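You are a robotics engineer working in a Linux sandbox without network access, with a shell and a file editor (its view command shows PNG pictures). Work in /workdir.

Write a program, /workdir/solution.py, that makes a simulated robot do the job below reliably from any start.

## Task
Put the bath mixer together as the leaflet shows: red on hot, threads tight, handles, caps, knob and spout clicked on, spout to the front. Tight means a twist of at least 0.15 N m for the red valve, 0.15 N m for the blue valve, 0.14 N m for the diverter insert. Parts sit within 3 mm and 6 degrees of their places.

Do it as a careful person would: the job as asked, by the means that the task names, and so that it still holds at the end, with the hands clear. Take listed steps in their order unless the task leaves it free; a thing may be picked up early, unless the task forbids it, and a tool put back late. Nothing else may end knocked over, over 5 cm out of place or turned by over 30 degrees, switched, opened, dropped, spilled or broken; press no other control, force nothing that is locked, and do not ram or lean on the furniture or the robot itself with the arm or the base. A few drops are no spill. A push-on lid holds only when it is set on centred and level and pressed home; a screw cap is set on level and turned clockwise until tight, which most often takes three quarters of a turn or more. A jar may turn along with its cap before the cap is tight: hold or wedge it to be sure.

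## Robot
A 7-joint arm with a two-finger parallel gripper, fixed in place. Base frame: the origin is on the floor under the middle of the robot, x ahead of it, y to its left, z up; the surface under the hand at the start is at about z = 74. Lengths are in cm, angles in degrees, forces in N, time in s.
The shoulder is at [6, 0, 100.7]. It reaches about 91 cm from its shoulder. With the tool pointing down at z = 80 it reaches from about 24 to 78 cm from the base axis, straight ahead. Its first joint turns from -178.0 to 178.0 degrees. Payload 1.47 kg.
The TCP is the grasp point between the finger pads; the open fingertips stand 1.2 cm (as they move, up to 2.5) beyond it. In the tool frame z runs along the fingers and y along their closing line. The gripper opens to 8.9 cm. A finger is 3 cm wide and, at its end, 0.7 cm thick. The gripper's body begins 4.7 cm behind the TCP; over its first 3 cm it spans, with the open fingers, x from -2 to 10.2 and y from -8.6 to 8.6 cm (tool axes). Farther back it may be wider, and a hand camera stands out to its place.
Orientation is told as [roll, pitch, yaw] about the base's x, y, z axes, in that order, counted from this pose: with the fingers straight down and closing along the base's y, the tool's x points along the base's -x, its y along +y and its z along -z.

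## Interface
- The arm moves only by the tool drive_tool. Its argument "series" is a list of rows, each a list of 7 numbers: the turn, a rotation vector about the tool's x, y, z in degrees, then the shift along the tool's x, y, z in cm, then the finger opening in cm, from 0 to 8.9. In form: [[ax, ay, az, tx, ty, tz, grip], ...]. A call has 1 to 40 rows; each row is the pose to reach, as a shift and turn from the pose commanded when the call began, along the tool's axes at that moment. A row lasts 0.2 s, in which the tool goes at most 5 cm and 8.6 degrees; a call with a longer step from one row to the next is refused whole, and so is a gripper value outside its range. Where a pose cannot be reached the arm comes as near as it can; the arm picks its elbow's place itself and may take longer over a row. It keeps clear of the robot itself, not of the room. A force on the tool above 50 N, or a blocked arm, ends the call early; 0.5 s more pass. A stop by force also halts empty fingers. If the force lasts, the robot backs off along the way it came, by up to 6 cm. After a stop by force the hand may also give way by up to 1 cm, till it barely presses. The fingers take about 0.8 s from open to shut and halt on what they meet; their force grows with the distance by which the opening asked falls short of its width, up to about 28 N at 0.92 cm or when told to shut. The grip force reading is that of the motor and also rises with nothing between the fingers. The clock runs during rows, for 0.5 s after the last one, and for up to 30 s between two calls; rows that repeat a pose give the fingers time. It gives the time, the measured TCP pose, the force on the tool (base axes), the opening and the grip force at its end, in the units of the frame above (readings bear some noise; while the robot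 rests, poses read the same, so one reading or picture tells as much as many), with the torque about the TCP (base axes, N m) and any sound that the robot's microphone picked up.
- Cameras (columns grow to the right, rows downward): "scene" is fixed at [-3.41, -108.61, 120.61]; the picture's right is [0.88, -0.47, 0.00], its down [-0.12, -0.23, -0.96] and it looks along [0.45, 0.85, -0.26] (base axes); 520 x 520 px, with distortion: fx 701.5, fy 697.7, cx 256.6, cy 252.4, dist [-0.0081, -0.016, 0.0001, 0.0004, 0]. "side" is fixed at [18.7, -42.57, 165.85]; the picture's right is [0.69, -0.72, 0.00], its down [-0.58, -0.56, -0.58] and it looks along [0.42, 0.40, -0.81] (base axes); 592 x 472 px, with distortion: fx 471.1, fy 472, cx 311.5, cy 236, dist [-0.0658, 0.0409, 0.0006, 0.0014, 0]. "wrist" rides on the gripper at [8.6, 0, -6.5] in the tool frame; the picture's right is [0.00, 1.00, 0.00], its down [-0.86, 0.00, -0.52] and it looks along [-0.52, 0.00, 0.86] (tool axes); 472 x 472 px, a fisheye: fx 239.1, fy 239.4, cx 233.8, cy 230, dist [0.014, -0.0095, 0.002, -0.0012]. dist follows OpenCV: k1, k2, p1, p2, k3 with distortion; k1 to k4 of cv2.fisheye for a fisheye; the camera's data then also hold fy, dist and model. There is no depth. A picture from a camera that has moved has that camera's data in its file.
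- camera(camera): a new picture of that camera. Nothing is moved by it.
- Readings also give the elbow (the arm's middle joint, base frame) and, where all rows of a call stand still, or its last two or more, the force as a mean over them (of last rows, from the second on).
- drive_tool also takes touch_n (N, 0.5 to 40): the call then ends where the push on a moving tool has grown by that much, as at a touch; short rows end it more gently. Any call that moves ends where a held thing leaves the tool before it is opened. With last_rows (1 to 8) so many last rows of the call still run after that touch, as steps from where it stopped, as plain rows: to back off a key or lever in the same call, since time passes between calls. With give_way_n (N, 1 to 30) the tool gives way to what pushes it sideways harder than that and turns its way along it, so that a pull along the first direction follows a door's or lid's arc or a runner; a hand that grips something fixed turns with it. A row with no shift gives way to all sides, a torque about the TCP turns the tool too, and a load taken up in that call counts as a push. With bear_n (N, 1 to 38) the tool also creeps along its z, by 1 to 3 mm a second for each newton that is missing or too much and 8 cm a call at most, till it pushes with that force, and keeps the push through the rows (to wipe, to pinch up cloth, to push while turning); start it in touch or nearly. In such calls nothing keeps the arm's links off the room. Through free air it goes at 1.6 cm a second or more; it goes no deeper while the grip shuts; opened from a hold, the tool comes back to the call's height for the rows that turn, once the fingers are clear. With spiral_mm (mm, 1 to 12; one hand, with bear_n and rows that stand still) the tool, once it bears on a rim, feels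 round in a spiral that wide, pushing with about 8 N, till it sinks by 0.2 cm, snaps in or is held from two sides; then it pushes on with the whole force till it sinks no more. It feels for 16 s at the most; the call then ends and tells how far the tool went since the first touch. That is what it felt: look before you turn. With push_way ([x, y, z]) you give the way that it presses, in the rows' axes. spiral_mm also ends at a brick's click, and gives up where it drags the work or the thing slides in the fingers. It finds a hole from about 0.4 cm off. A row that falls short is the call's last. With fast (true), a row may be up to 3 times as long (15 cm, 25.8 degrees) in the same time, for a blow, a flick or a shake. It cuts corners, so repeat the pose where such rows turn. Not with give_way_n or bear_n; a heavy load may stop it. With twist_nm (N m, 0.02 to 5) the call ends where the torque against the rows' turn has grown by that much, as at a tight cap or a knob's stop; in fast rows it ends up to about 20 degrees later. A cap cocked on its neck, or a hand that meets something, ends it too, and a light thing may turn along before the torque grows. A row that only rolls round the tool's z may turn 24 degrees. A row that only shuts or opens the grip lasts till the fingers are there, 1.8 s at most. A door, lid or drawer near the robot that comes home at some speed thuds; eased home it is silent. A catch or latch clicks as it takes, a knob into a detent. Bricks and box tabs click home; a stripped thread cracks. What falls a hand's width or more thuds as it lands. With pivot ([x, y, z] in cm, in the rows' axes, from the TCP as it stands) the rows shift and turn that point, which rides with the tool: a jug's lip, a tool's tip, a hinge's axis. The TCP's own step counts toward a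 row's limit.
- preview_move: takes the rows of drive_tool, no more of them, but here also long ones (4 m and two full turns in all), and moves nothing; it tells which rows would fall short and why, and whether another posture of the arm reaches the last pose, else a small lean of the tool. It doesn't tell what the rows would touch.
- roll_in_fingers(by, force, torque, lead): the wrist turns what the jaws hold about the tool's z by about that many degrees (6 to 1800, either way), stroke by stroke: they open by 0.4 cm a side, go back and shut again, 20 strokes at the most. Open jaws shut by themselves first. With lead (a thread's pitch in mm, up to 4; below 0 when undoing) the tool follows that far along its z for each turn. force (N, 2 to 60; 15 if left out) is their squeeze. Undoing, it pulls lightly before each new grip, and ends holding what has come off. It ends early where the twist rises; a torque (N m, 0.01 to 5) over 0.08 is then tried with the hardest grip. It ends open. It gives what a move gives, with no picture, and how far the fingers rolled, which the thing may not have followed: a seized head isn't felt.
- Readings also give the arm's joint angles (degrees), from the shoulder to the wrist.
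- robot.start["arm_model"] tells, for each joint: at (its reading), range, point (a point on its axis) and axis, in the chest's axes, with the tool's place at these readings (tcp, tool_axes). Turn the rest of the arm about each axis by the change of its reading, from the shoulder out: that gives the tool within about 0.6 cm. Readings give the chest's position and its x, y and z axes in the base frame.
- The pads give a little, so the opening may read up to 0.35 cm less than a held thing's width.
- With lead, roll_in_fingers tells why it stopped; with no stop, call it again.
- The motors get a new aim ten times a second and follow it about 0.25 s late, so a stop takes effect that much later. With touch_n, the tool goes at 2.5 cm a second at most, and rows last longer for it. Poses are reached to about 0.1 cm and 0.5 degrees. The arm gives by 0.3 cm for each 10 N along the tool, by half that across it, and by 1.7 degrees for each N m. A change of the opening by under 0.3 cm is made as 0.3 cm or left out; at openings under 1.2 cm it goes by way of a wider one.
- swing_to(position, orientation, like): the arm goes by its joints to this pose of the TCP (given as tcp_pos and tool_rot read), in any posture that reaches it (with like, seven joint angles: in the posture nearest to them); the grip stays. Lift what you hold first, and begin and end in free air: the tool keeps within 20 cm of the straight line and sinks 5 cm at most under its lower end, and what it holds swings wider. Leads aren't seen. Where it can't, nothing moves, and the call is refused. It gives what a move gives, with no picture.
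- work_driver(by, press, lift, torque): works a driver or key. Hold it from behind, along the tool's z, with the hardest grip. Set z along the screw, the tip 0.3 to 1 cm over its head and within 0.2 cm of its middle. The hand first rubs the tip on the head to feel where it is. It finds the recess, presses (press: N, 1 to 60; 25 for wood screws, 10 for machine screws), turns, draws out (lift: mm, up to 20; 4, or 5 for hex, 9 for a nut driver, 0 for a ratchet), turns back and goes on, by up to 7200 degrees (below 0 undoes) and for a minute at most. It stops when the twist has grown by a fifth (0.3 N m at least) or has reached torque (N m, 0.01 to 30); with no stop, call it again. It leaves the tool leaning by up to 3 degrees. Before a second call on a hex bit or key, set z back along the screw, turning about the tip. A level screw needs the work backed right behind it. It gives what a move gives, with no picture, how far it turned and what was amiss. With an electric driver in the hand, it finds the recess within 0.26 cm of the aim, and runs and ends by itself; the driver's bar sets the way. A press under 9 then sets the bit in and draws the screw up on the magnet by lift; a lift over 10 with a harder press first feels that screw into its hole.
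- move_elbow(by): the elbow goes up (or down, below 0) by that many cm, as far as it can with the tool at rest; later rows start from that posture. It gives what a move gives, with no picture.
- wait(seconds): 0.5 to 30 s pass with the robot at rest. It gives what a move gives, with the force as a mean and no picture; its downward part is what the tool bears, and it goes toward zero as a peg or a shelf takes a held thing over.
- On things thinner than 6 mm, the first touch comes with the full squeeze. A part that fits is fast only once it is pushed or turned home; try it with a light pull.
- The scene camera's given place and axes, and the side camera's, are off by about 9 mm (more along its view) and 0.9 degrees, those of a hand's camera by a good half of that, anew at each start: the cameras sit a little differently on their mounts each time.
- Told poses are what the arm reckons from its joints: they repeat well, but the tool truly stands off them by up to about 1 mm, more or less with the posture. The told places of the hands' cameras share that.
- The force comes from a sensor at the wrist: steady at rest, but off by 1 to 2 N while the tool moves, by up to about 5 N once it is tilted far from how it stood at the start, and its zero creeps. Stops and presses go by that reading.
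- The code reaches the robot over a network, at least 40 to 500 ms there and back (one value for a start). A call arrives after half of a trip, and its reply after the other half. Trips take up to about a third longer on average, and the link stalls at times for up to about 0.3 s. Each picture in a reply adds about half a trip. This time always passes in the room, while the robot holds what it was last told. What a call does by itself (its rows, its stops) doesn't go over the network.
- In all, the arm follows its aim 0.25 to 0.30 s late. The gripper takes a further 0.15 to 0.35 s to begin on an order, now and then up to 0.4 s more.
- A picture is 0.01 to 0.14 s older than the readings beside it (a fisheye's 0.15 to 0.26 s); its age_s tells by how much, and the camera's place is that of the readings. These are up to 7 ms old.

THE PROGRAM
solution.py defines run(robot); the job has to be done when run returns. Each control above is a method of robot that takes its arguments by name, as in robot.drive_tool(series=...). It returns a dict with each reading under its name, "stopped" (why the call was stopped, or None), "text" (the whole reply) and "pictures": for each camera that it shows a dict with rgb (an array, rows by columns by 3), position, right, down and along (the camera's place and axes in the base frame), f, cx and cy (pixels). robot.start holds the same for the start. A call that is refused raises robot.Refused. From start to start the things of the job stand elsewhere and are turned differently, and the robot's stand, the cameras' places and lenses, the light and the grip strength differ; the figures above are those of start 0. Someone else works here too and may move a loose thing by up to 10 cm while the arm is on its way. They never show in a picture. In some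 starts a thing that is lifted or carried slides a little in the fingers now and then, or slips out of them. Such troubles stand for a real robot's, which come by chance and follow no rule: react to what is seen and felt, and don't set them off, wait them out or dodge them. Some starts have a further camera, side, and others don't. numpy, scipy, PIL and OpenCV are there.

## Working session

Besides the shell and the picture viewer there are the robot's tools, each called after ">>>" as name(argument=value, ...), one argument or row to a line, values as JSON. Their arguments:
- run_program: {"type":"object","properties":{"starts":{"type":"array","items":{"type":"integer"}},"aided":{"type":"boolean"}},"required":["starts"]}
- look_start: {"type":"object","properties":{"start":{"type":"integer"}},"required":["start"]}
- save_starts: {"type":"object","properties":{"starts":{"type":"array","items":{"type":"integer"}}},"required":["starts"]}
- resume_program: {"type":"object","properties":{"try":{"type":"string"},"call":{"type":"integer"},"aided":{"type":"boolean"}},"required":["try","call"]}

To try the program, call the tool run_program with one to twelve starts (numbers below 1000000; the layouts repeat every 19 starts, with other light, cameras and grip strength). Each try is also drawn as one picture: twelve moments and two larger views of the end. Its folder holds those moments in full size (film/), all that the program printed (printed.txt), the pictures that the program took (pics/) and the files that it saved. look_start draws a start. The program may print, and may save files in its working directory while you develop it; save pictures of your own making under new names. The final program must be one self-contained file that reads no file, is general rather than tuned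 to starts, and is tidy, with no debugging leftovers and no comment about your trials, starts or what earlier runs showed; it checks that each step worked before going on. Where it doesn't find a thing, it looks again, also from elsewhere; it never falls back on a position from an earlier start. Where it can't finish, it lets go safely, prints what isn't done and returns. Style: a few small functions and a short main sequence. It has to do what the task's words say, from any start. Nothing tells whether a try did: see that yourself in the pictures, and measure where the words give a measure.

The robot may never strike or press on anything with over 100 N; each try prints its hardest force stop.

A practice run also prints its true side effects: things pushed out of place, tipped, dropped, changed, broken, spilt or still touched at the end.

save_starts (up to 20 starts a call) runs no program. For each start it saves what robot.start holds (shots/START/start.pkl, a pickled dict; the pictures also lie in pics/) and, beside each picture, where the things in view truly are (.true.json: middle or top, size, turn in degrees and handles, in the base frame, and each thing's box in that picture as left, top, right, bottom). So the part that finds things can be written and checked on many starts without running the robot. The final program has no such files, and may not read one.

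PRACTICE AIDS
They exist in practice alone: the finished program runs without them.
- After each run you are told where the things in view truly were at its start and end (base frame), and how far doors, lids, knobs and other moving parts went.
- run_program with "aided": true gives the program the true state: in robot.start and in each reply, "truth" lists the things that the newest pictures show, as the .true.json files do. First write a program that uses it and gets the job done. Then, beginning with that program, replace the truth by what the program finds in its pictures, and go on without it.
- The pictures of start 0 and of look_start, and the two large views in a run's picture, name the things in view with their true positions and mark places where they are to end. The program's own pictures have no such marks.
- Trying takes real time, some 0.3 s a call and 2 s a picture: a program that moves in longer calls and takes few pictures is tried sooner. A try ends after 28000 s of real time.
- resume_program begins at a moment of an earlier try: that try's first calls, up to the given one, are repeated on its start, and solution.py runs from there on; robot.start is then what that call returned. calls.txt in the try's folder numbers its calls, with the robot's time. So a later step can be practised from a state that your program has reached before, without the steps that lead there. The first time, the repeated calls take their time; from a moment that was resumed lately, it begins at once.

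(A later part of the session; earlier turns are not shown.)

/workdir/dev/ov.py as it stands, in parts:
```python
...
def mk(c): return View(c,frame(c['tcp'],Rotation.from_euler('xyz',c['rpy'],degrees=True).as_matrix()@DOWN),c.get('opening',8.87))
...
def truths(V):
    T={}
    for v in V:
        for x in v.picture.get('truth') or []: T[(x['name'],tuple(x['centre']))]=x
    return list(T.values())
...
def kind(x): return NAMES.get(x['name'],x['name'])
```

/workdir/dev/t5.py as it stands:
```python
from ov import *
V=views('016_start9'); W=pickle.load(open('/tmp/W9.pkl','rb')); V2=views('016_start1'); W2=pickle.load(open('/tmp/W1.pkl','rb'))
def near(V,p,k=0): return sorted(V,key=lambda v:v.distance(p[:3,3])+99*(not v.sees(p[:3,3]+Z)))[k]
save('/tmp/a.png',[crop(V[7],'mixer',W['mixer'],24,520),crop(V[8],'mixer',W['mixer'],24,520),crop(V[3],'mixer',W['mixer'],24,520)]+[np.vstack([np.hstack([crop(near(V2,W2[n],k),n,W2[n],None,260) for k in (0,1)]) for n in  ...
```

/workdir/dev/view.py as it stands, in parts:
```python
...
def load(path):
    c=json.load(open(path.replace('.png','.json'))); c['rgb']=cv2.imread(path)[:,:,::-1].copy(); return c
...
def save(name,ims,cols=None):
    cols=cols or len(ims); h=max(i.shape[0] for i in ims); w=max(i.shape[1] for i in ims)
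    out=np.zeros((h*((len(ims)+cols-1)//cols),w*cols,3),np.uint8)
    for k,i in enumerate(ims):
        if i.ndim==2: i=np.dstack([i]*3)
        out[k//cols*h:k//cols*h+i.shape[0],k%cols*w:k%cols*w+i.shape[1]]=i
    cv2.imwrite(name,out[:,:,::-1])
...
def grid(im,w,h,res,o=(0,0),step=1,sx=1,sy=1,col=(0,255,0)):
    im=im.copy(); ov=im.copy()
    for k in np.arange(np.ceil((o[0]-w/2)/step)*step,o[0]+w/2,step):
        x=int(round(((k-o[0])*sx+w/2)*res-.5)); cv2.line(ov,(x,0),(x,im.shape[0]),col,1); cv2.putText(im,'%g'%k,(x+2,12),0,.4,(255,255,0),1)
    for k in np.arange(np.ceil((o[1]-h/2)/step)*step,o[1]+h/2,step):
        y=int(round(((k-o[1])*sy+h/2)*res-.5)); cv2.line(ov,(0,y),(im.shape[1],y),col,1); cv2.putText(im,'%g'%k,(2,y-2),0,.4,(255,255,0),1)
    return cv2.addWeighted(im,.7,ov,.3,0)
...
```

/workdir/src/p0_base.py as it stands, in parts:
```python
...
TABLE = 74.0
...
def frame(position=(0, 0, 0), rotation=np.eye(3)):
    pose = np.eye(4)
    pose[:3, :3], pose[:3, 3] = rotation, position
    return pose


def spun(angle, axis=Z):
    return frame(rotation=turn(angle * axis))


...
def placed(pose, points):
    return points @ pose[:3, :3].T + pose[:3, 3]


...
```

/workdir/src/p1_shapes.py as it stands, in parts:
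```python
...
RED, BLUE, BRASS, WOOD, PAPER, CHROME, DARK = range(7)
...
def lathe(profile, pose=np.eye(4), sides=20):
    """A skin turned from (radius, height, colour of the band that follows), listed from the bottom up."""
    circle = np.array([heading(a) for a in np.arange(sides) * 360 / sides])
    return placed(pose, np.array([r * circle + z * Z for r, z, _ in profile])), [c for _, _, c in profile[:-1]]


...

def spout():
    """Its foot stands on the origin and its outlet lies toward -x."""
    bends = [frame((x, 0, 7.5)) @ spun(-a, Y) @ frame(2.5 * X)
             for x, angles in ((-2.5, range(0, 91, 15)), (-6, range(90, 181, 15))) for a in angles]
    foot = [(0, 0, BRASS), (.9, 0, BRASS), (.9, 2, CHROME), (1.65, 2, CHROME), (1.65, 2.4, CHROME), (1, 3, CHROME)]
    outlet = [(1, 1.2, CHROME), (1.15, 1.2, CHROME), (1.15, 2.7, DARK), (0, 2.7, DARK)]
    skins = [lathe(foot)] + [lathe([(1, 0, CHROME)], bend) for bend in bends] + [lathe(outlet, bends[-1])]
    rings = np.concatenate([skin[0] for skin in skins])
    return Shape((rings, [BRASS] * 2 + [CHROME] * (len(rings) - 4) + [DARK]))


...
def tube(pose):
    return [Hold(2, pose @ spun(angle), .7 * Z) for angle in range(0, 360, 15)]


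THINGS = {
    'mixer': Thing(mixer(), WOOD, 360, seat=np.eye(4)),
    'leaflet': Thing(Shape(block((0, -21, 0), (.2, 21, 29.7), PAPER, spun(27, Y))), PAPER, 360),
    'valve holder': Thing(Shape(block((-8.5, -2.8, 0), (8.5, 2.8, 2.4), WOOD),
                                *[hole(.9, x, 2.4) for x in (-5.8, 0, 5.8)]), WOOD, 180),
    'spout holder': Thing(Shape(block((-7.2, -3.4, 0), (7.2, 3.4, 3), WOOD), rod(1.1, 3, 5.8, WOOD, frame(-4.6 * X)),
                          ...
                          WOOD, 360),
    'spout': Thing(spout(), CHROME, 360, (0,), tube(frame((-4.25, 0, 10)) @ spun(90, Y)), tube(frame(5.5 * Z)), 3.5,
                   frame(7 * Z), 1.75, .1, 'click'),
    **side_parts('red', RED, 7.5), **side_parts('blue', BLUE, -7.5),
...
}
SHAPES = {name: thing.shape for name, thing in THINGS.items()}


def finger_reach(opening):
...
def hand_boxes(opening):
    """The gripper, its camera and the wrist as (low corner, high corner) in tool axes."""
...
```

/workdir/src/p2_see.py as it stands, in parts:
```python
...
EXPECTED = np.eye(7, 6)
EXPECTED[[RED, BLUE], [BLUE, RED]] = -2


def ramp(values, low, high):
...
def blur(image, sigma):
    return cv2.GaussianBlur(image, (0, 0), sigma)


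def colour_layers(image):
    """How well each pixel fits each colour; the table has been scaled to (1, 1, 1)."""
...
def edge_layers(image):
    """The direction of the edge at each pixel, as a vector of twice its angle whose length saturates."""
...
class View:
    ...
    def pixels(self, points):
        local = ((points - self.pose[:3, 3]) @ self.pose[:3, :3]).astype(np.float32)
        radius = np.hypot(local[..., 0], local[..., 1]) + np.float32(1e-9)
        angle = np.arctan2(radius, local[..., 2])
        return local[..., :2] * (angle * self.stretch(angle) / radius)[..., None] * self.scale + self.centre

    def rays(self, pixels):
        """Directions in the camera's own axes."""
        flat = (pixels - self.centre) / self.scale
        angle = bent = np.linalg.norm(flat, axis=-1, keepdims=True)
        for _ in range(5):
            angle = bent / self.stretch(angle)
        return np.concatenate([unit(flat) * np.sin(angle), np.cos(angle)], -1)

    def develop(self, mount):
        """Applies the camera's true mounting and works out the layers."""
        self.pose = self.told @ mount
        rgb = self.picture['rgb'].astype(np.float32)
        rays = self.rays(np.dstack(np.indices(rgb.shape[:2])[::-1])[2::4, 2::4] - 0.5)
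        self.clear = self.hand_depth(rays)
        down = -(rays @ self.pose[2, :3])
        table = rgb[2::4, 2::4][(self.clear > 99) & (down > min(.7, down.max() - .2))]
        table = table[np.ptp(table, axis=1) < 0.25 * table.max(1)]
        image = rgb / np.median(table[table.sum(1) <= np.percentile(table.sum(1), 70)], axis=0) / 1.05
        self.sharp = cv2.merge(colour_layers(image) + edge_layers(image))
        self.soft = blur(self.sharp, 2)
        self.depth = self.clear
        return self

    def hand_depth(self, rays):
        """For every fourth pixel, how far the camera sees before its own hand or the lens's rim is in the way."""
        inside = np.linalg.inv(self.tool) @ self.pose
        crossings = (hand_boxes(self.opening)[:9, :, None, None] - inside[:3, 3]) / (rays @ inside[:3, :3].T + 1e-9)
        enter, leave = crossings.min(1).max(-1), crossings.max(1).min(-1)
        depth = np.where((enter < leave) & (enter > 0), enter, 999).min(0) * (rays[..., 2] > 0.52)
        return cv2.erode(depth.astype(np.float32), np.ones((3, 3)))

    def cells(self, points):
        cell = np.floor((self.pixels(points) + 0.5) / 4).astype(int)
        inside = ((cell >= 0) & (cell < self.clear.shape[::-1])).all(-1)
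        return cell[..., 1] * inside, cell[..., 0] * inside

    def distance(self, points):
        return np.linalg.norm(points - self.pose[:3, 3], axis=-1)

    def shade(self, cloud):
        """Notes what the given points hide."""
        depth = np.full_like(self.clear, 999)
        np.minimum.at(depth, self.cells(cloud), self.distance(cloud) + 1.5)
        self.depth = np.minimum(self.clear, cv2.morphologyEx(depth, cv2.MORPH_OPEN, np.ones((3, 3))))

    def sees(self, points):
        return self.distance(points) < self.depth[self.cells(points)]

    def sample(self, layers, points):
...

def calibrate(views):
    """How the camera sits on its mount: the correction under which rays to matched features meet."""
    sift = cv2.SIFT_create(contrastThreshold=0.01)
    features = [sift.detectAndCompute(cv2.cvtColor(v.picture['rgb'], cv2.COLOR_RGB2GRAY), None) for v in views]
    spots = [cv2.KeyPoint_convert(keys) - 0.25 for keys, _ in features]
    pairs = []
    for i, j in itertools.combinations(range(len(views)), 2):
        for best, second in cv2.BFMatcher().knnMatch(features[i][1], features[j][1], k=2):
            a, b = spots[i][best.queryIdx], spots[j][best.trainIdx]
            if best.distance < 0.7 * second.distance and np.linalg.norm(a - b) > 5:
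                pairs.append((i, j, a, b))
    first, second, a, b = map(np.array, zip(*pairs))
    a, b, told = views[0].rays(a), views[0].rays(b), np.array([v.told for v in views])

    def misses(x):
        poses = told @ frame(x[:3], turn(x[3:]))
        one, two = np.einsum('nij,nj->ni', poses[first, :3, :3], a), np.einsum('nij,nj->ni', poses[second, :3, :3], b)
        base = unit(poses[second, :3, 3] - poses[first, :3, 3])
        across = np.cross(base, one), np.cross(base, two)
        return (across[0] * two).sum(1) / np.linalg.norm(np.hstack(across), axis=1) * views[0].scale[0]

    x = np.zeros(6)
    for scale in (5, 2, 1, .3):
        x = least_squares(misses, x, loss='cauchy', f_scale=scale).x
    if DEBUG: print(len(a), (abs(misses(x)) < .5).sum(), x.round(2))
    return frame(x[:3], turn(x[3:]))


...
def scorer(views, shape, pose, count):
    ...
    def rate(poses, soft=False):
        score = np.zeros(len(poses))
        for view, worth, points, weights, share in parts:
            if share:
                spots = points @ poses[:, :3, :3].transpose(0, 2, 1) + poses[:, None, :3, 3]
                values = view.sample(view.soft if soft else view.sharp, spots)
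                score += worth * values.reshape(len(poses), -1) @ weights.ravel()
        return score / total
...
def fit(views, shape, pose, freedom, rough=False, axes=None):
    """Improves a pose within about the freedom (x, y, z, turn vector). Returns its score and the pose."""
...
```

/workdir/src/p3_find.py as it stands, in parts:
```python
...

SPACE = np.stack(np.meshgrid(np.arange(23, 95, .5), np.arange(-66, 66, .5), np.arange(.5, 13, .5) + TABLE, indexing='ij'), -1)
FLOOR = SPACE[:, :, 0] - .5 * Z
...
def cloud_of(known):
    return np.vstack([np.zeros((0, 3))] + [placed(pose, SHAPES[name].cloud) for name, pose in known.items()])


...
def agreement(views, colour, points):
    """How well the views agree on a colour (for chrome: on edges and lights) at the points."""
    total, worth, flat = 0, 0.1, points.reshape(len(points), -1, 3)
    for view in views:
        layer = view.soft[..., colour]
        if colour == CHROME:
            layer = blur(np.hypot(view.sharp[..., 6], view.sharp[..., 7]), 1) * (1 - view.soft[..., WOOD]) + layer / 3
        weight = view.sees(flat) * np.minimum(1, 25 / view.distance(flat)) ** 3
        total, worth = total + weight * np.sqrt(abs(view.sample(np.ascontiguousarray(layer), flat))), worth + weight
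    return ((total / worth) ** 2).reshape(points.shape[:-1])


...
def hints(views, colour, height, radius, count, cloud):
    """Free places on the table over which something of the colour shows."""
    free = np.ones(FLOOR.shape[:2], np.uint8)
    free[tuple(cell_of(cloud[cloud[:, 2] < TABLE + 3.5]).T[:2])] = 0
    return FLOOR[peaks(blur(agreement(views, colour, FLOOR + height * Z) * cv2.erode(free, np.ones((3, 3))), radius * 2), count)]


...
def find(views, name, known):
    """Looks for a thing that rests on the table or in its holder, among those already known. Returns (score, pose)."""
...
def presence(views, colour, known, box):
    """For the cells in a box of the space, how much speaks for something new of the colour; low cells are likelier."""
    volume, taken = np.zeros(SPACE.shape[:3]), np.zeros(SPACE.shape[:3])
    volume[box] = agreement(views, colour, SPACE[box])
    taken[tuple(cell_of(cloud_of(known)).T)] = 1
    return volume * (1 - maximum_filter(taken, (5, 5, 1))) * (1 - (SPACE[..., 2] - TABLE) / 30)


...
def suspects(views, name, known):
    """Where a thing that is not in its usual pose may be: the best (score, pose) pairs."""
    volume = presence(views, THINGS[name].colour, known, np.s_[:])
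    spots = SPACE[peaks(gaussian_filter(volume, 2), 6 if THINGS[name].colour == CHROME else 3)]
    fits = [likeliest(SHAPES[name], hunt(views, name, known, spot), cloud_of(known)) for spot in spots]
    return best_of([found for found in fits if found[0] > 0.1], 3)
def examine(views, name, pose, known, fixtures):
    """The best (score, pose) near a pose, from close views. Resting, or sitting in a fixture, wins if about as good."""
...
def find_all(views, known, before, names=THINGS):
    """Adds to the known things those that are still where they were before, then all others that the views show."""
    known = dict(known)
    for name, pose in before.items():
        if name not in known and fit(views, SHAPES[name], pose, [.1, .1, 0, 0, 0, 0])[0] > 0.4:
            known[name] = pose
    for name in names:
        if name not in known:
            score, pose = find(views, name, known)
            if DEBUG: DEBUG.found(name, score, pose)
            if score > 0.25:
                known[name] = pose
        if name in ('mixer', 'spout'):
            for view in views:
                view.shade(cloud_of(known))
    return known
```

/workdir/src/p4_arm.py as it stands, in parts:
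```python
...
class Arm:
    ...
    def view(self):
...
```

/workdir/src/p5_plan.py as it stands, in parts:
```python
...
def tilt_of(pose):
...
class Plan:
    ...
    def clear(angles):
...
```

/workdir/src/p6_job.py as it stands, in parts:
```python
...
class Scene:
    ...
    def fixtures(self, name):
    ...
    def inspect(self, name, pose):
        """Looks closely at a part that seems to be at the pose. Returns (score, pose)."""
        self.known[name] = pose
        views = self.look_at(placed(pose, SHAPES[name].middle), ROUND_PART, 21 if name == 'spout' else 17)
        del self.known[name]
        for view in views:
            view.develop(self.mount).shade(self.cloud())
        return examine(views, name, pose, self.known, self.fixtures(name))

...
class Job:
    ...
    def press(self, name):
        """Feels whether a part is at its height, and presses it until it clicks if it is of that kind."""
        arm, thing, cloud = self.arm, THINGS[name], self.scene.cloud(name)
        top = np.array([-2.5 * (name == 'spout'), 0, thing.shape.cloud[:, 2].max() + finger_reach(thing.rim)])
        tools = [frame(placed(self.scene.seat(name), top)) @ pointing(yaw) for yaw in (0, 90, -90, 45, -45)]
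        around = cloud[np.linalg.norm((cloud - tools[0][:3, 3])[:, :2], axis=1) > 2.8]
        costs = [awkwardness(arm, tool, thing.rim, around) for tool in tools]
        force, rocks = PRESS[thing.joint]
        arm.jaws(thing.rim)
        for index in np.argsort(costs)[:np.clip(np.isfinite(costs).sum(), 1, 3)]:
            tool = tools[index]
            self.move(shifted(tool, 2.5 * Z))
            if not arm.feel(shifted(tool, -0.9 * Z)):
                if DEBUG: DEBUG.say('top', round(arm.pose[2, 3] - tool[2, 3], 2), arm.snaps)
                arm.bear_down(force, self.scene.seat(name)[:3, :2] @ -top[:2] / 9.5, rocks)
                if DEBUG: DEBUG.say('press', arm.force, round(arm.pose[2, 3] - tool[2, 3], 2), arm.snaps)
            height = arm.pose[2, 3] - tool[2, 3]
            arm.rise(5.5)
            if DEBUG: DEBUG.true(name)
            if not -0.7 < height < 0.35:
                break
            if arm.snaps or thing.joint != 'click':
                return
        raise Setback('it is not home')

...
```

View /tmp/a.png

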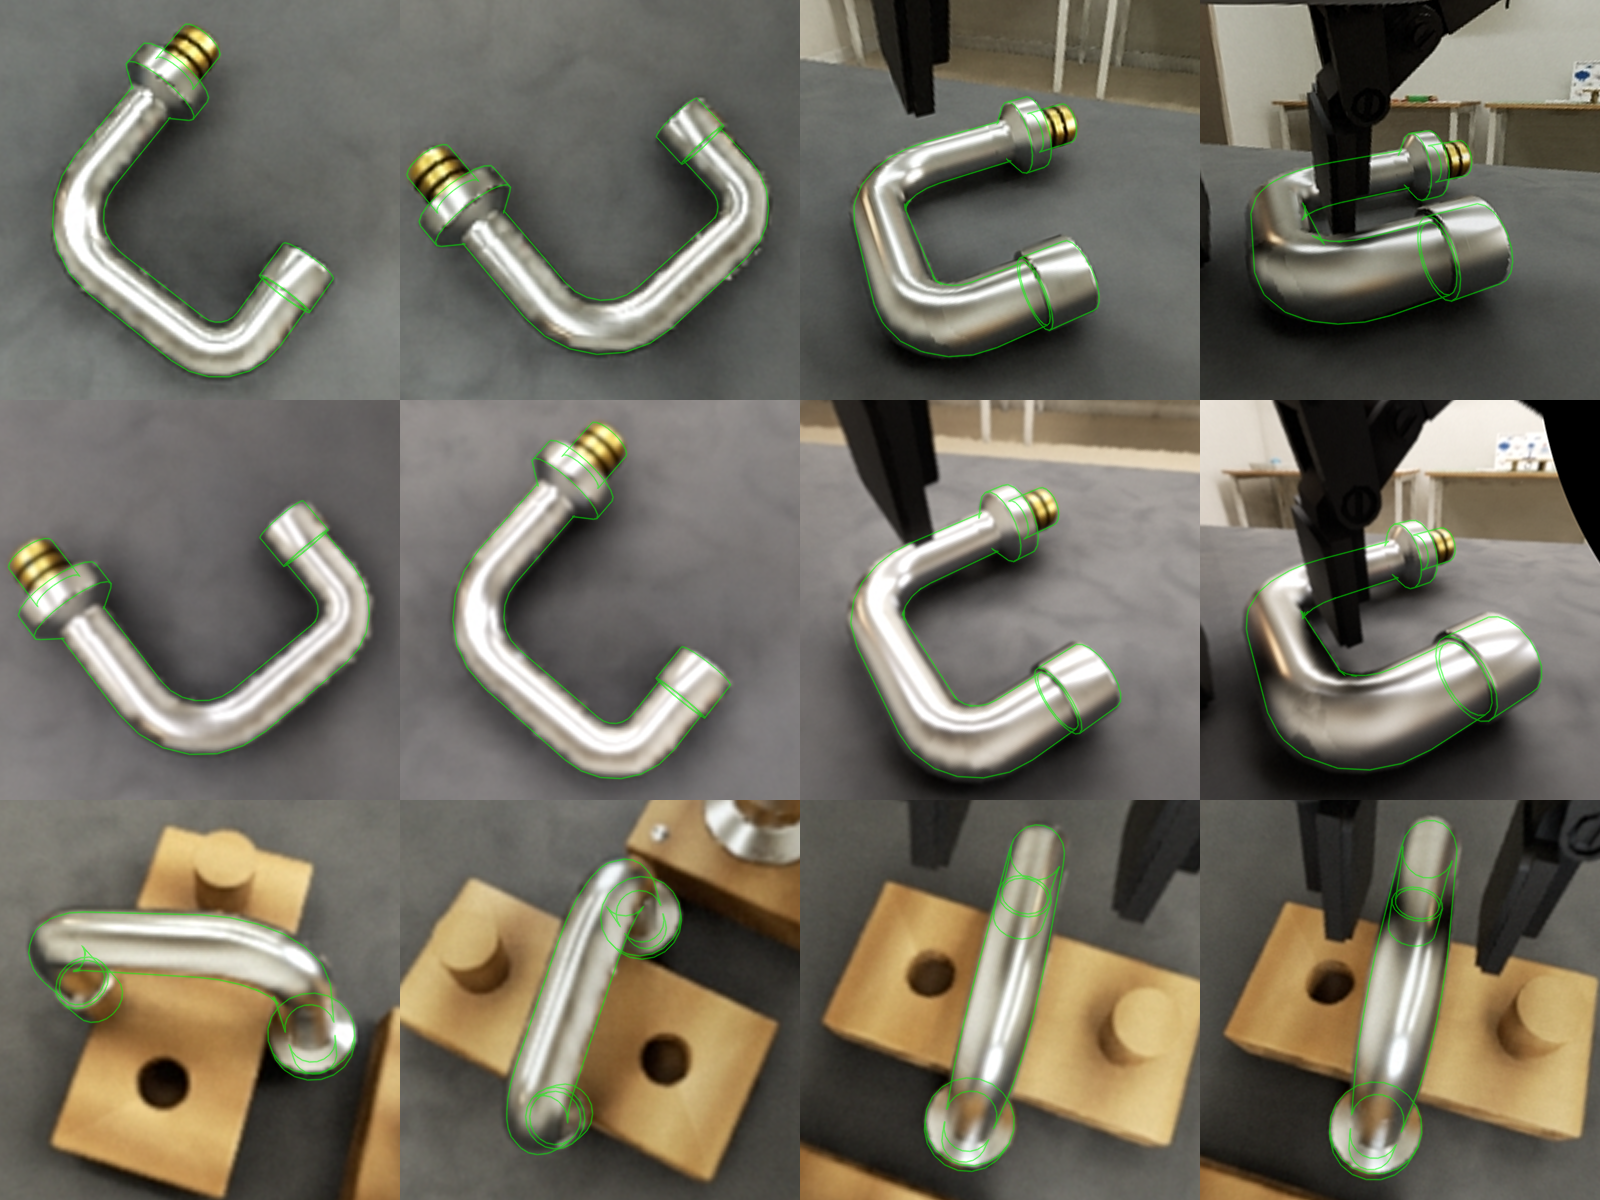

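```bash
cd /workdir; python3 - <<'EOF'
p='src/p1_shapes.py'; s=open(p).read()
old=s[s.index("def spout():"):s.index("    skins = [lathe(foot)]")]
new='''def spout():
    """Its foot stands on the origin and its outlet lies toward -x."""
    bends = [frame((x, 0, 9.6 - radius)) @ spun(-angle, Y) @ frame(radius * X)
             for x, radius, start in ((-2.8, 2.8, 0), (-6.65, 1.8, 90)) for angle in range(start, start + 91, 15)]
    foot = [(0, .1, BRASS), (.92, .1, BRASS), (.92, 1.85, CHROME), (1.68, 1.85, CHROME), (1.68, 2.8, CHROME), (.95, 3.3, CHROME)]
    outlet = [(.95, 1.55, CHROME), (1.1, 1.55, CHROME), (1.1, 3, DARK), (0, 3, DARK)]
'''
s=s.replace(old,new).replace("lathe([(1, 0, CHROME)], bend)","lathe([(.95, 0, CHROME)], bend)")
s=s.replace("tube(frame((-4.25, 0, 10)) @ spun(90, Y))","tube(frame((-4.5, 0, 9.6)) @ spun(90, Y))").replace("frame(7 * Z), 1.75, .1, 'click')","frame(7 * Z), 1.65, .1, 'click')")
open(p,'w').write(s)
p='src/p6_job.py'; s=open(p).read()
s=s.replace("-2.5 * (name == 'spout')","-2.7 * (name == 'spout')")
open(p,'w').write(s)
EOF
cd dev; export OMP_NUM_THREADS=1 OPENBLAS_NUM_THREADS=1; cat > t4.py <<'EOF'
from ov import *
L=lambda d,i: pickle.load(open('/workdir/runs/%s/v%03d.pkl'%(d,i),'rb'))
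C=[L('031_start69',i) for i in range(56,65)]
V=[mk(c).develop(c['mount']) for c in C]; known=dict(C[0]['known']); print(list(known)); print(known['leaflet'])
for v in V: v.shade(cloud_of(known))
ims=[]
for v in V:
    im=v.picture['rgb'].copy(); m=cv2.resize((v.depth<900).astype(np.uint8),im.shape[1::-1],interpolation=0)>0
    im[m]=im[m]*.5+[0,100,0]; u=v.pixels(np.array([[90.63,8.42,76.06]]))[0]; cv2.circle(im,tuple(map(int,u)),10,(255,0,0),1); ims.append(im)
save('/tmp/a.png',ims,3)
EOF
python3 t4.py
```

```text
['mixer', 'red valve', 'blue valve', 'leaflet', 'valve holder', 'spout holder', 'spout', 'red handle', 'red cap', 'blue handle', 'blue cap', 'ring', 'knob', 'insert', 'red shroud']
[[  0.96  -0.28   0.    79.41]
 [  0.28   0.96   0.   -14.97]
 [  0.     0.     1.    74.  ]
 [  0.     0.     0.     1.  ]]
```

View /tmp/a.png

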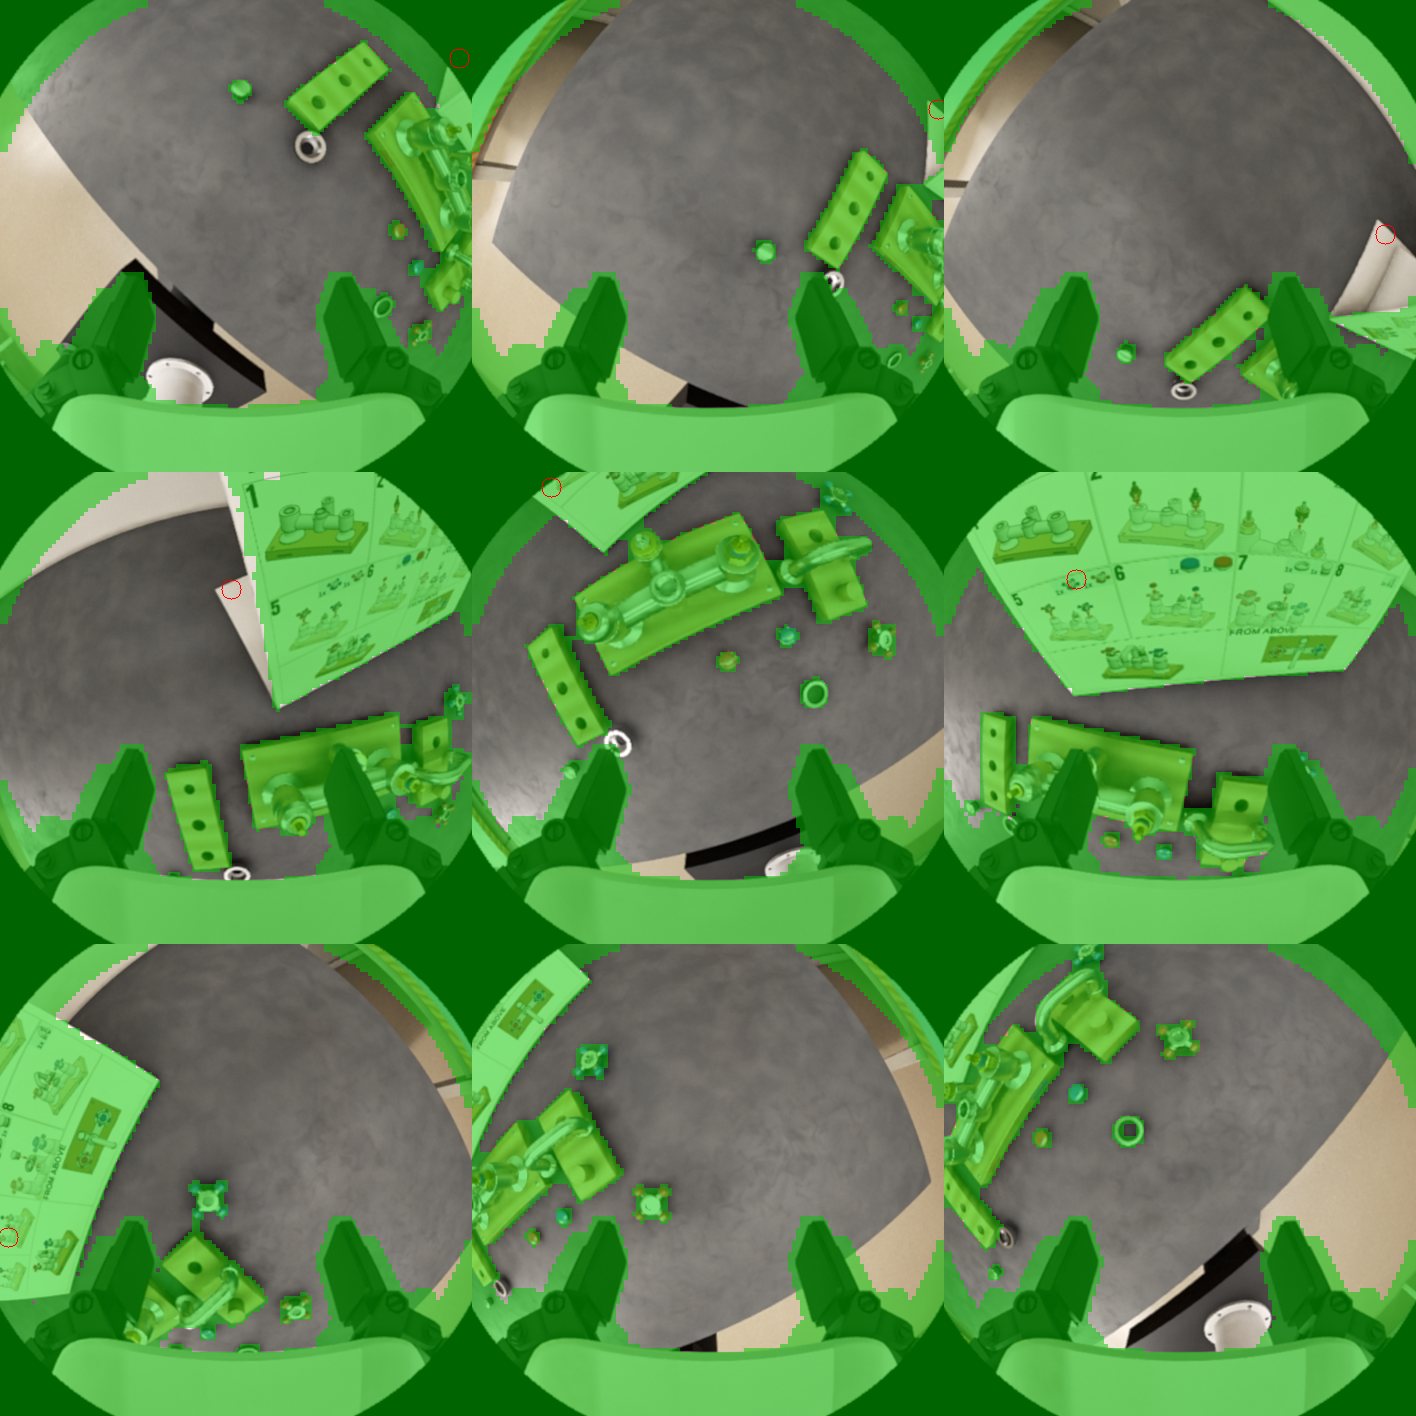

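```bash
cd /workdir; cp -r src /tmp/src_before_u8; python3 - <<'EOF'
p='src/p2_see.py'; s=open(p).read()
old=s[s.index("    def develop(self, mount):"):s.index("def calibrate(views):")]
new='''    def develop(self, mount):
        """Applies the camera's true mounting and works out the layers."""
        self.pose = self.told @ mount
        rgb = self.picture['rgb'].astype(np.float32)
        self.grid = self.rays(np.dstack(np.indices(rgb.shape[:2])[::-1])[2::4, 2::4] - 0.5)
        self.depth = self.clear = self.depth_of(hand_boxes(self.opening)[:9], self.tool) * (self.grid[..., 2] > 0.54)
        down = -(self.grid @ self.pose[2, :3])
        table = rgb[2::4, 2::4][(self.clear > 99) & (down > min(.7, down.max() - .2))]
        table = table[np.ptp(table, axis=1) < 0.25 * table.max(1)]
        image = rgb / np.median(table[table.sum(1) <= np.percentile(table.sum(1), 70)], axis=0) / 1.05
        self.sharp = cv2.convertScaleAbs(cv2.merge(colour_layers(image) + edge_layers(image)), alpha=UNIT, beta=ZERO)
        self.soft = blur(self.sharp, 2)
        return self

    def depth_of(self, boxes, pose):
        """For every fourth pixel, how far the camera sees before one of the boxes is in the way, over the table."""
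        inside = np.linalg.inv(pose) @ self.pose
        crossings = (boxes[:, :, None, None] - inside[:3, 3]) / (self.grid @ inside[:3, :3].T + 1e-9)
        enter, leave = crossings.min(1).max(-1), crossings.max(1).min(-1)
        hit = (enter < leave) & (enter > 0) & (self.pose[2, 3] + enter * (self.grid @ self.pose[2, :3]) > TABLE)
        return cv2.erode(np.where(hit, enter, 999).min(0).astype(np.float32), np.ones((3, 3)))

    def cells(self, points):
        cell = np.floor((self.pixels(points) + 0.5) / 4).astype(np.int16)
        inside = ((cell >= 0) & (cell < self.clear.shape[::-1])).all(-1)
        return cell[..., 1] * inside, cell[..., 0] * inside

    def distance(self, points):
        return np.linalg.norm(points - self.pose[:3, 3].astype(points.dtype), axis=-1)

    def shade(self, known):
        """Notes what the known things hide. Nothing counts in front of the leaflet, whose drawings mislead."""
        depth, cloud = np.full_like(self.clear, 999), cloud_of(known)
        np.minimum.at(depth, self.cells(cloud), self.distance(cloud) + 1.5)
        self.depth = np.minimum(self.clear, cv2.morphologyEx(depth, cv2.MORPH_OPEN, np.ones((3, 3))))
        if 'leaflet' in known:
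            self.depth *= self.depth_of(STAND, known['leaflet'] @ spun(27, Y)) == 999

    def sees(self, points):
        return self.distance(points) < self.depth[self.cells(points)]

    def sample(self, layers, points):
        return cv2.remap(layers, self.pixels(points), None, cv2.INTER_LINEAR, borderMode=cv2.BORDER_REPLICATE)


def decoded(layers):
    return (layers.astype(np.float32) - ZERO) / UNIT


'''
s=s.replace(old,new)
s=s.replace("EXPECTED[[RED, BLUE], [BLUE, RED]] = -2\n","EXPECTED[[RED, BLUE], [BLUE, RED]] = -2\nZERO, UNIT = 128, 64            # how layers are kept in bytes\n")
s=s.replace("values = view.sample(view.soft if soft else view.sharp, spots)","values = decoded(view.sample(view.soft if soft else view.sharp, spots))")
s=s.replace("        local = ((points - self.pose[:3, 3]) @ self.pose[:3, :3]).astype(np.float32)\n","        local = np.float32(points - self.pose[:3, 3]) @ np.float32(self.pose[:3, :3])\n")
open(p,'w').write(s)
p='src/p3_find.py'; s=open(p).read()
s=s.replace('''        layer = view.soft[..., colour]
        if colour == CHROME:
            layer = blur(np.hypot(view.sharp[..., 6], view.sharp[..., 7]), 1) * (1 - view.soft[..., WOOD]) + layer / 3
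''','''        layer = decoded(view.soft[..., colour])
        if colour == CHROME:
            edges = np.linalg.norm(decoded(view.sharp[..., 6:]), axis=-1)
            layer = blur(edges, 1) * (1 - decoded(view.soft[..., WOOD])) + layer / 3
''').replace("view.sample(np.ascontiguousarray(layer), flat)","view.sample(layer, flat)")
s=s.replace("view.shade(cloud_of(known))","view.shade(known)")
s=s.replace("indexing='ij'), -1)","indexing='ij'), -1).astype(np.float32)")
s=s.replace("volume, taken = np.zeros(SPACE.shape[:3]), np.zeros(SPACE.shape[:3])","volume, taken = np.zeros((2, *SPACE.shape[:3]), np.float32)")
open(p,'w').write(s)
p='src/p6_job.py'; s=open(p).read()
s=s.replace(".shade(self.cloud())",".shade(self.known)")
s=s.replace("        return examine(views, name, pose, self.known, self.fixtures(name))","        return examine(views, name, pose, self.known, self.fixtures(name)) if views else (0, pose)")
open(p,'w').write(s)
p='src/p1_shapes.py'; s=open(p).read()
s=s.replace("SHAPES = {name: thing.shape for name, thing in THINGS.items()}\n","SHAPES = {name: thing.shape for name, thing in THINGS.items()}\nSTAND = np.array([((-.2, -21.5, 0), (18, 21.5, 30))])       # a box around the leaflet and what it leans on, in the sheet's axes\n")
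open(p,'w').write(s)
EOF
cd dev; export OMP_NUM_THREADS=1 OPENBLAS_NUM_THREADS=1; sed -i 's/v.shade(cloud_of(known))/v.shade(known)/' t4.py; cat >> t4.py <<'EOF'
e=np.abs(np.array(edge_layers(V[4].picture['rgb'].astype(np.float32)/100))); print(e.max())
t=time.time()
for s,p in suspects(V,'blue shroud',known): print(s,placed(p,SHAPES['blue shroud'].middle),tilt_of(p))
print(time.time()-t)
EOF
python3 t5.py; python3 t4.py; grep -n "shade\|\.soft\|\.sharp" *.py | grep -v "^t[0-9]" | head
```

```text
start peak 10 now 10 MB  cpu 0.0
numpy peak 27 now 27 MB  cpu 0.1
cv2 peak 42 now 43 MB  cpu 0.1
scipy peak 90 now 90 MB  cpu 0.4
import peak 138 now 107 MB  cpu 0.5
load peak 138 now 117 MB  cpu 0.5
calib peak 194 now 147 MB  cpu 2.3
mixer peak 215 now 215 MB  cpu 4.2
calib2 peak 241 now 198 MB  cpu 9.7
develop peak 246 now 246 MB  cpu 10.7
fit peak 246 now 246 MB  cpu 10.8
all peak 288 now 238 MB  cpu 31.7
1.0333932887083812
suspects peak 295 now 260 MB  cpu 48.3
['mixer', 'red valve', 'blue valve', 'leaflet', 'valve holder', 'spout holder', 'spout', 'red handle', 'red cap', 'blue handle', 'blue cap', 'ring', 'knob', 'insert', 'red shroud']
[[  0.96  -0.28   0.    79.41]
 [  0.28   0.96   0.   -14.97]
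 [  0.     0.     1.    74.  ]
 [  0.     0.     0.     1.  ]]
1.232161
0.9140007358879607 [48.33 15.39 75.09] 179.48776452941135
0.3998295336531277 [ 42.58 -12.95  76.45] 94.69298847893876
0.30247225719549875 [61.21  1.65 84.48] 70.25798331779791
16.402082920074463
ov.py:20:        act=(l!=rr)|(l&rr&sh.sharp); E=placed(pose,sh.edges[act])-eye; E=E/np.maximum(E@d,.1)[...,None]*np.linalg.norm(t-eye)
```

```bash
cd /workdir; sed -i 's/borderMode=cv2.BORDER_REPLICATE/borderValue=[ZERO] * 4/' src/p2_see.py; cd dev; export OMP_NUM_THREADS=1 OPENBLAS_NUM_THREADS=1; cat > reg.py <<'EOF'
from ov import *
L=lambda d,i: pickle.load(open('/workdir/runs/%s/v%03d.pkl'%(d,i),'rb'))
class D:
    def __getattr__(s,k): return lambda *a,**k: None
    def found(s,name,score,pose,**k): S[name]=score
DEBUG_=D()
import ov; ov.DEBUG=DEBUG_; ov.print=lambda *a: None
for d in sys.argv[1:]:
    S={}; t=time.time(); V=[mk(L(d,i)) for i in range(16)]; T=truths(V)
    m=calibrate(V[:9]); known=find_all([v.develop(m) for v in V[:9]],{},{},['mixer','leaflet'])
    m=calibrate(V); V=[v.develop(m) for v in V]
    mixer=fit(V[9:],SHAPES['mixer'],known['mixer'],[.3,.3,0,0,0,1])[1]; known=find_all(V,{'mixer':mixer},{})
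    out=[]
    for n in THINGS:
        if n not in known: out.append('MISSING '+n); continue
        if n=='mixer': continue
        c=placed(known[n],SHAPES[n].middle)+(n=='spout')*.2*known[n][:3,2]+(n=='leaflet')*2.65*known[n][:3,0]; k=[x for x in T if kind(x)==(n if 'shroud' not in n else 'shroud')]
        if not k: continue
        e=min(np.linalg.norm(c-x['centre']) for x in k)
        if e>.27 or S[n]<.5 or n=='spout': out.append('%s s%.2f e%.2f'%(n,S[n],e))
    __builtins__.print(d,int(d.split('t')[-1])%19,'%.0fs'%(time.time()-t),' | '.join(out),flush=True)
EOF
(timeout 560 python3 reg.py 023_start38 024_start{41,42,45,46,47,48,50,51,54,55} > /tmp/r1.txt 2>&1 &  timeout 560 python3 reg.py 031_start{61,64,69} 021_start{21,24,32,33,37} 024_start52 030_start72 > /tmp/r2.txt 2>&1; wait); cat /tmp/r1.txt /tmp/r2.txt
```

```text
023_start38 0 21s spout s0.69 e0.13 | MISSING red handle | MISSING blue handle | knob s0.60 e71.05
024_start41 3 19s spout s0.69 e0.14 | MISSING red valve | MISSING red handle | MISSING blue valve | MISSING blue handle | MISSING insert
024_start42 4 23s spout s0.89 e0.26 | MISSING red valve | MISSING red handle | MISSING blue valve | MISSING blue handle | MISSING insert
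024_start45 7 24s spout s0.68 e0.17 | MISSING red valve | MISSING blue valve
024_start46 8 23s spout s0.64 e0.12 | MISSING blue valve | MISSING insert
024_start47 9 25s spout s0.88 e0.26 | MISSING red valve | MISSING blue valve | MISSING blue handle | MISSING insert | knob s0.61 e66.88
024_start48 10 18s spout s0.64 e0.12 | MISSING red handle | MISSING blue valve | MISSING insert | knob s0.65 e78.59
024_start50 12 24s spout s0.86 e0.10 | MISSING blue handle
024_start51 13 20s spout s0.68 e0.05 | MISSING blue handle
024_start54 16 18s spout s0.76 e0.13 | blue valve s0.26 e42.94 | MISSING blue handle | MISSING insert
024_start55 17 17s spout s0.73 e0.11 | MISSING red handle | MISSING blue valve | MISSING blue handle | MISSING insert | knob s0.63 e56.22
031_start61 4 24s spout s0.86 e0.13 | red valve s0.29 e42.61 | MISSING red cap | MISSING blue handle | insert s0.45 e42.84
031_start64 7 18s spout s0.66 e0.14 | MISSING red handle | MISSING blue valve | MISSING blue handle
031_start69 12 24s spout s0.90 e0.09 | MISSING red valve | MISSING blue valve | MISSING insert
021_start21 2 25s spout s0.62 e0.05 | MISSING red valve | MISSING red handle | MISSING blue valve | MISSING insert
021_start24 5 19s spout s0.63 e0.07 | MISSING red valve | MISSING red handle | MISSING red cap | MISSING blue valve | MISSING blue handle | MISSING blue cap | MISSING insert
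021_start32 13 18s spout s0.72 e0.17 | MISSING red valve | MISSING red handle | MISSING red cap | MISSING blue valve | MISSING blue handle | MISSING blue cap | insert s0.49 e9.92 | knob s0.61 e54.72
021_start33 14 18s leaflet s1.04 e0.31 | spout s0.76 e0.16 | MISSING red valve | MISSING red handle | MISSING red cap | MISSING blue valve | MISSING blue handle | MISSING blue cap | insert s0.31 e48.31 | ring s0.34 e70.03
021_start37 18 17s spout s0.54 e0.07 | MISSING red valve | MISSING red handle | MISSING red cap | MISSING blue valve | MISSING blue handle | MISSING blue cap | MISSING insert
024_start52 14 21s leaflet s1.22 e0.31 | spout s0.70 e0.21 | MISSING blue valve | MISSING blue handle | insert s0.51 e41.61
030_start72 15 20s leaflet s1.18 e0.28 | spout s0.64 e0.13 | MISSING red handle | MISSING blue valve | MISSING blue handle
```

```bash
cd /workdir; python3 - <<'EOF'
p='src/p2_see.py'; s=open(p).read()
s=s.replace("def sample(self, layers, points):","def sample(self, layers, points, beyond=0):").replace("borderValue=[ZERO] * 4","borderValue=[beyond] * 4")
s=s.replace("view.sample(view.soft if soft else view.sharp, spots))","view.sample(view.soft if soft else view.sharp, spots, ZERO))")
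open(p,'w').write(s)
EOF
cd dev; export OMP_NUM_THREADS=1 OPENBLAS_NUM_THREADS=1;
(timeout 560 python3 reg.py 023_start38 024_start{41,42,45,46,47,48,50,51,54,55} > /tmp/r1.txt 2>&1 &  timeout 560 python3 reg.py 031_start{61,64,69} 021_start{21,24,32,33,37} 024_start52 030_start72 > /tmp/r2.txt 2>&1; wait); cat /tmp/r1.txt /tmp/r2.txt
```

```text
023_start38 0 21s spout s0.69 e0.13
024_start41 3 22s spout s0.69 e0.14 | blue valve s0.47 e0.11
024_start42 4 26s spout s0.88 e0.24 | insert s0.45 e0.14
024_start45 7 22s spout s0.69 e0.17 | blue valve s0.46 e0.10
024_start46 8 24s spout s0.64 e0.12 | blue valve s0.50 e0.10
024_start47 9 28s spout s0.86 e0.17
024_start48 10 20s spout s0.64 e0.12
024_start50 12 26s spout s0.97 e0.09
024_start51 13 21s spout s0.68 e0.05
024_start54 16 21s spout s0.76 e0.13
024_start55 17 21s spout s0.73 e0.11
031_start61 4 26s spout s0.88 e0.14
031_start64 7 20s spout s0.66 e0.14
031_start69 12 26s spout s0.90 e0.09
021_start21 2 24s spout s0.62 e0.04 | blue valve s0.45 e0.10 | insert s0.44 e0.09
021_start24 5 21s spout s0.63 e0.07 | MISSING insert
021_start32 13 20s spout s0.72 e0.17
021_start33 14 22s leaflet s1.04 e0.31 | spout s0.76 e0.17 | insert s0.49 e0.24
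021_start37 18 20s spout s0.54 e0.07
024_start52 14 22s leaflet s1.22 e0.31 | spout s0.70 e0.21 | insert s0.46 e0.08
030_start72 15 22s leaflet s1.18 e0.28 | spout s0.64 e0.13
```

```bash
cd /workdir/dev; export OMP_NUM_THREADS=1 OPENBLAS_NUM_THREADS=1; grep "found insert\|found leaflet" ../runs/021_start24/log.txt ../runs/021_start33/log.txt ../runs/019_start5/log.txt| cut -c1-170; cat > t6.py <<'EOF'
from ov import *
L=lambda d,i: pickle.load(open('/workdir/runs/%s/v%03d.pkl'%(d,i),'rb'))
d='021_start24'; C=[L(d,i) for i in range(17)]; V=[mk(c).develop(C[16]['mount']) for c in C[:16]]; known=dict(C[16]['known']); p=known.pop('insert')
for v in V: v.shade(known)
m=placed(p,SHAPES['insert'].middle); print(m, fit(V,SHAPES['insert'],p,[.2,.2,0,0,0,3])[0])
print(hints(V,BRASS,1.2,.8,5,cloud_of(known))); print(find(V,'insert',known)[0])
near=sorted(V,key=lambda v:v.distance(m))[:8]; ims=[]
for v in near:
    im=v.picture['rgb'].copy(); k=cv2.resize((v.depth<900).astype(np.uint8),im.shape[1::-1],interpolation=0)>0
    im[k]=im[k]*.5+[0,100,0]; u=v.pixels(m[None])[0]; cv2.circle(im,tuple(map(int,u)),25,(255,0,0),1); ims.append(im)
save('/tmp/a.png',ims,4)
EOF
python3 t6.py
```

```text
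../runs/021_start24/log.txt:31/38 found leaflet 1.2 [88.57  8.08 87.19] tilt 0 true-est [ 2.83 -0.28  0.11] tilt 0 yaw -96.0
../runs/021_start24/log.txt:31/38 found insert 0.5 [47.59  7.94 75.25] tilt 90 true-est [ 0.11 -0.04 -0.05] tilt 90 yaw 147.0
../runs/021_start24/log.txt:183/564 found leaflet 1.15 [88.56  8.12 87.19] tilt 0 
../runs/021_start24/log.txt:220/620 found leaflet 1.16 [88.55  8.14 87.19] tilt 0 
../runs/021_start24/log.txt:442/919 found leaflet 1.15 [88.55  8.12 87.19] tilt 0 
../runs/021_start24/log.txt:466/948 found leaflet 1.15 [88.56  8.13 87.19] tilt 0 
../runs/021_start24/log.txt:490/976 found leaflet 1.16 [88.55  8.13 87.19] tilt 0 
../runs/021_start33/log.txt:31/51 found leaflet 1.18 [90.35 10.37 87.19] tilt 0 true-est [2.85 0.13 0.11] tilt 0 yaw -88.0
../runs/021_start33/log.txt:31/51 found insert 0.49 [68.65 38.14 75.25] tilt 90 true-est [ 0.25 -0.04 -0.05] tilt 90 yaw 119.0
../runs/021_start33/log.txt:256/775 found leaflet 1.16 [90.33 10.4  87.19] tilt 0 
../runs/021_start33/log.txt:280/818 found leaflet 1.16 [90.35 10.39 87.19] tilt 0 
../runs/021_start33/log.txt:304/861 found leaflet 1.16 [90.33 10.4  87.19] tilt 0 
../runs/019_start5/log.txt:31/39 found leaflet 1.19 [88.66  8.19 87.19] tilt 0 true-est [ 2.74 -0.39  0.11] tilt 0 yaw -96.0
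../runs/019_start5/log.txt:31/39 found insert 0.49 [47.62  8.04 75.25] tilt 90 true-est [ 0.08 -0.14 -0.05] tilt 90 yaw 147.0
../runs/019_start5/log.txt:72/102 found leaflet 1.13 [88.65  8.18 87.19] tilt 0 
../runs/019_start5/log.txt:72/102 found insert 0.4 [47.68  8.08 75.25] tilt 90 true-est [ 0.02 -0.18 -0.05] tilt 90 yaw 147.0
../runs/019_start5/log.txt:112/157 found leaflet 1.15 [88.66  8.17 87.19] tilt 0 
../runs/019_start5/log.txt:112/157 found insert 0.4 [47.68  8.1  75.25] tilt 90 true-est [ 0.02 -0.2  -0.05] tilt 90 yaw 147.0
../runs/019_start5/log.txt:152/211 found leaflet 1.15 [88.66  8.17 87.19] tilt 0 
../runs/019_start5/log.txt:152/211 found insert 0.4 [47.68  8.08 75.25] tilt 90 true-est [ 0.02 -0.18 -0.05] tilt 90 yaw 147.0
[47.59  7.94 75.25] 0.5027971259432021
[[37.  19.5 74. ]
 [46.5  8.5 74. ]
 [49.  18.  74. ]
 [54.5 26.  74. ]
 [66.  12.  74. ]]
0.47206664273140464
```

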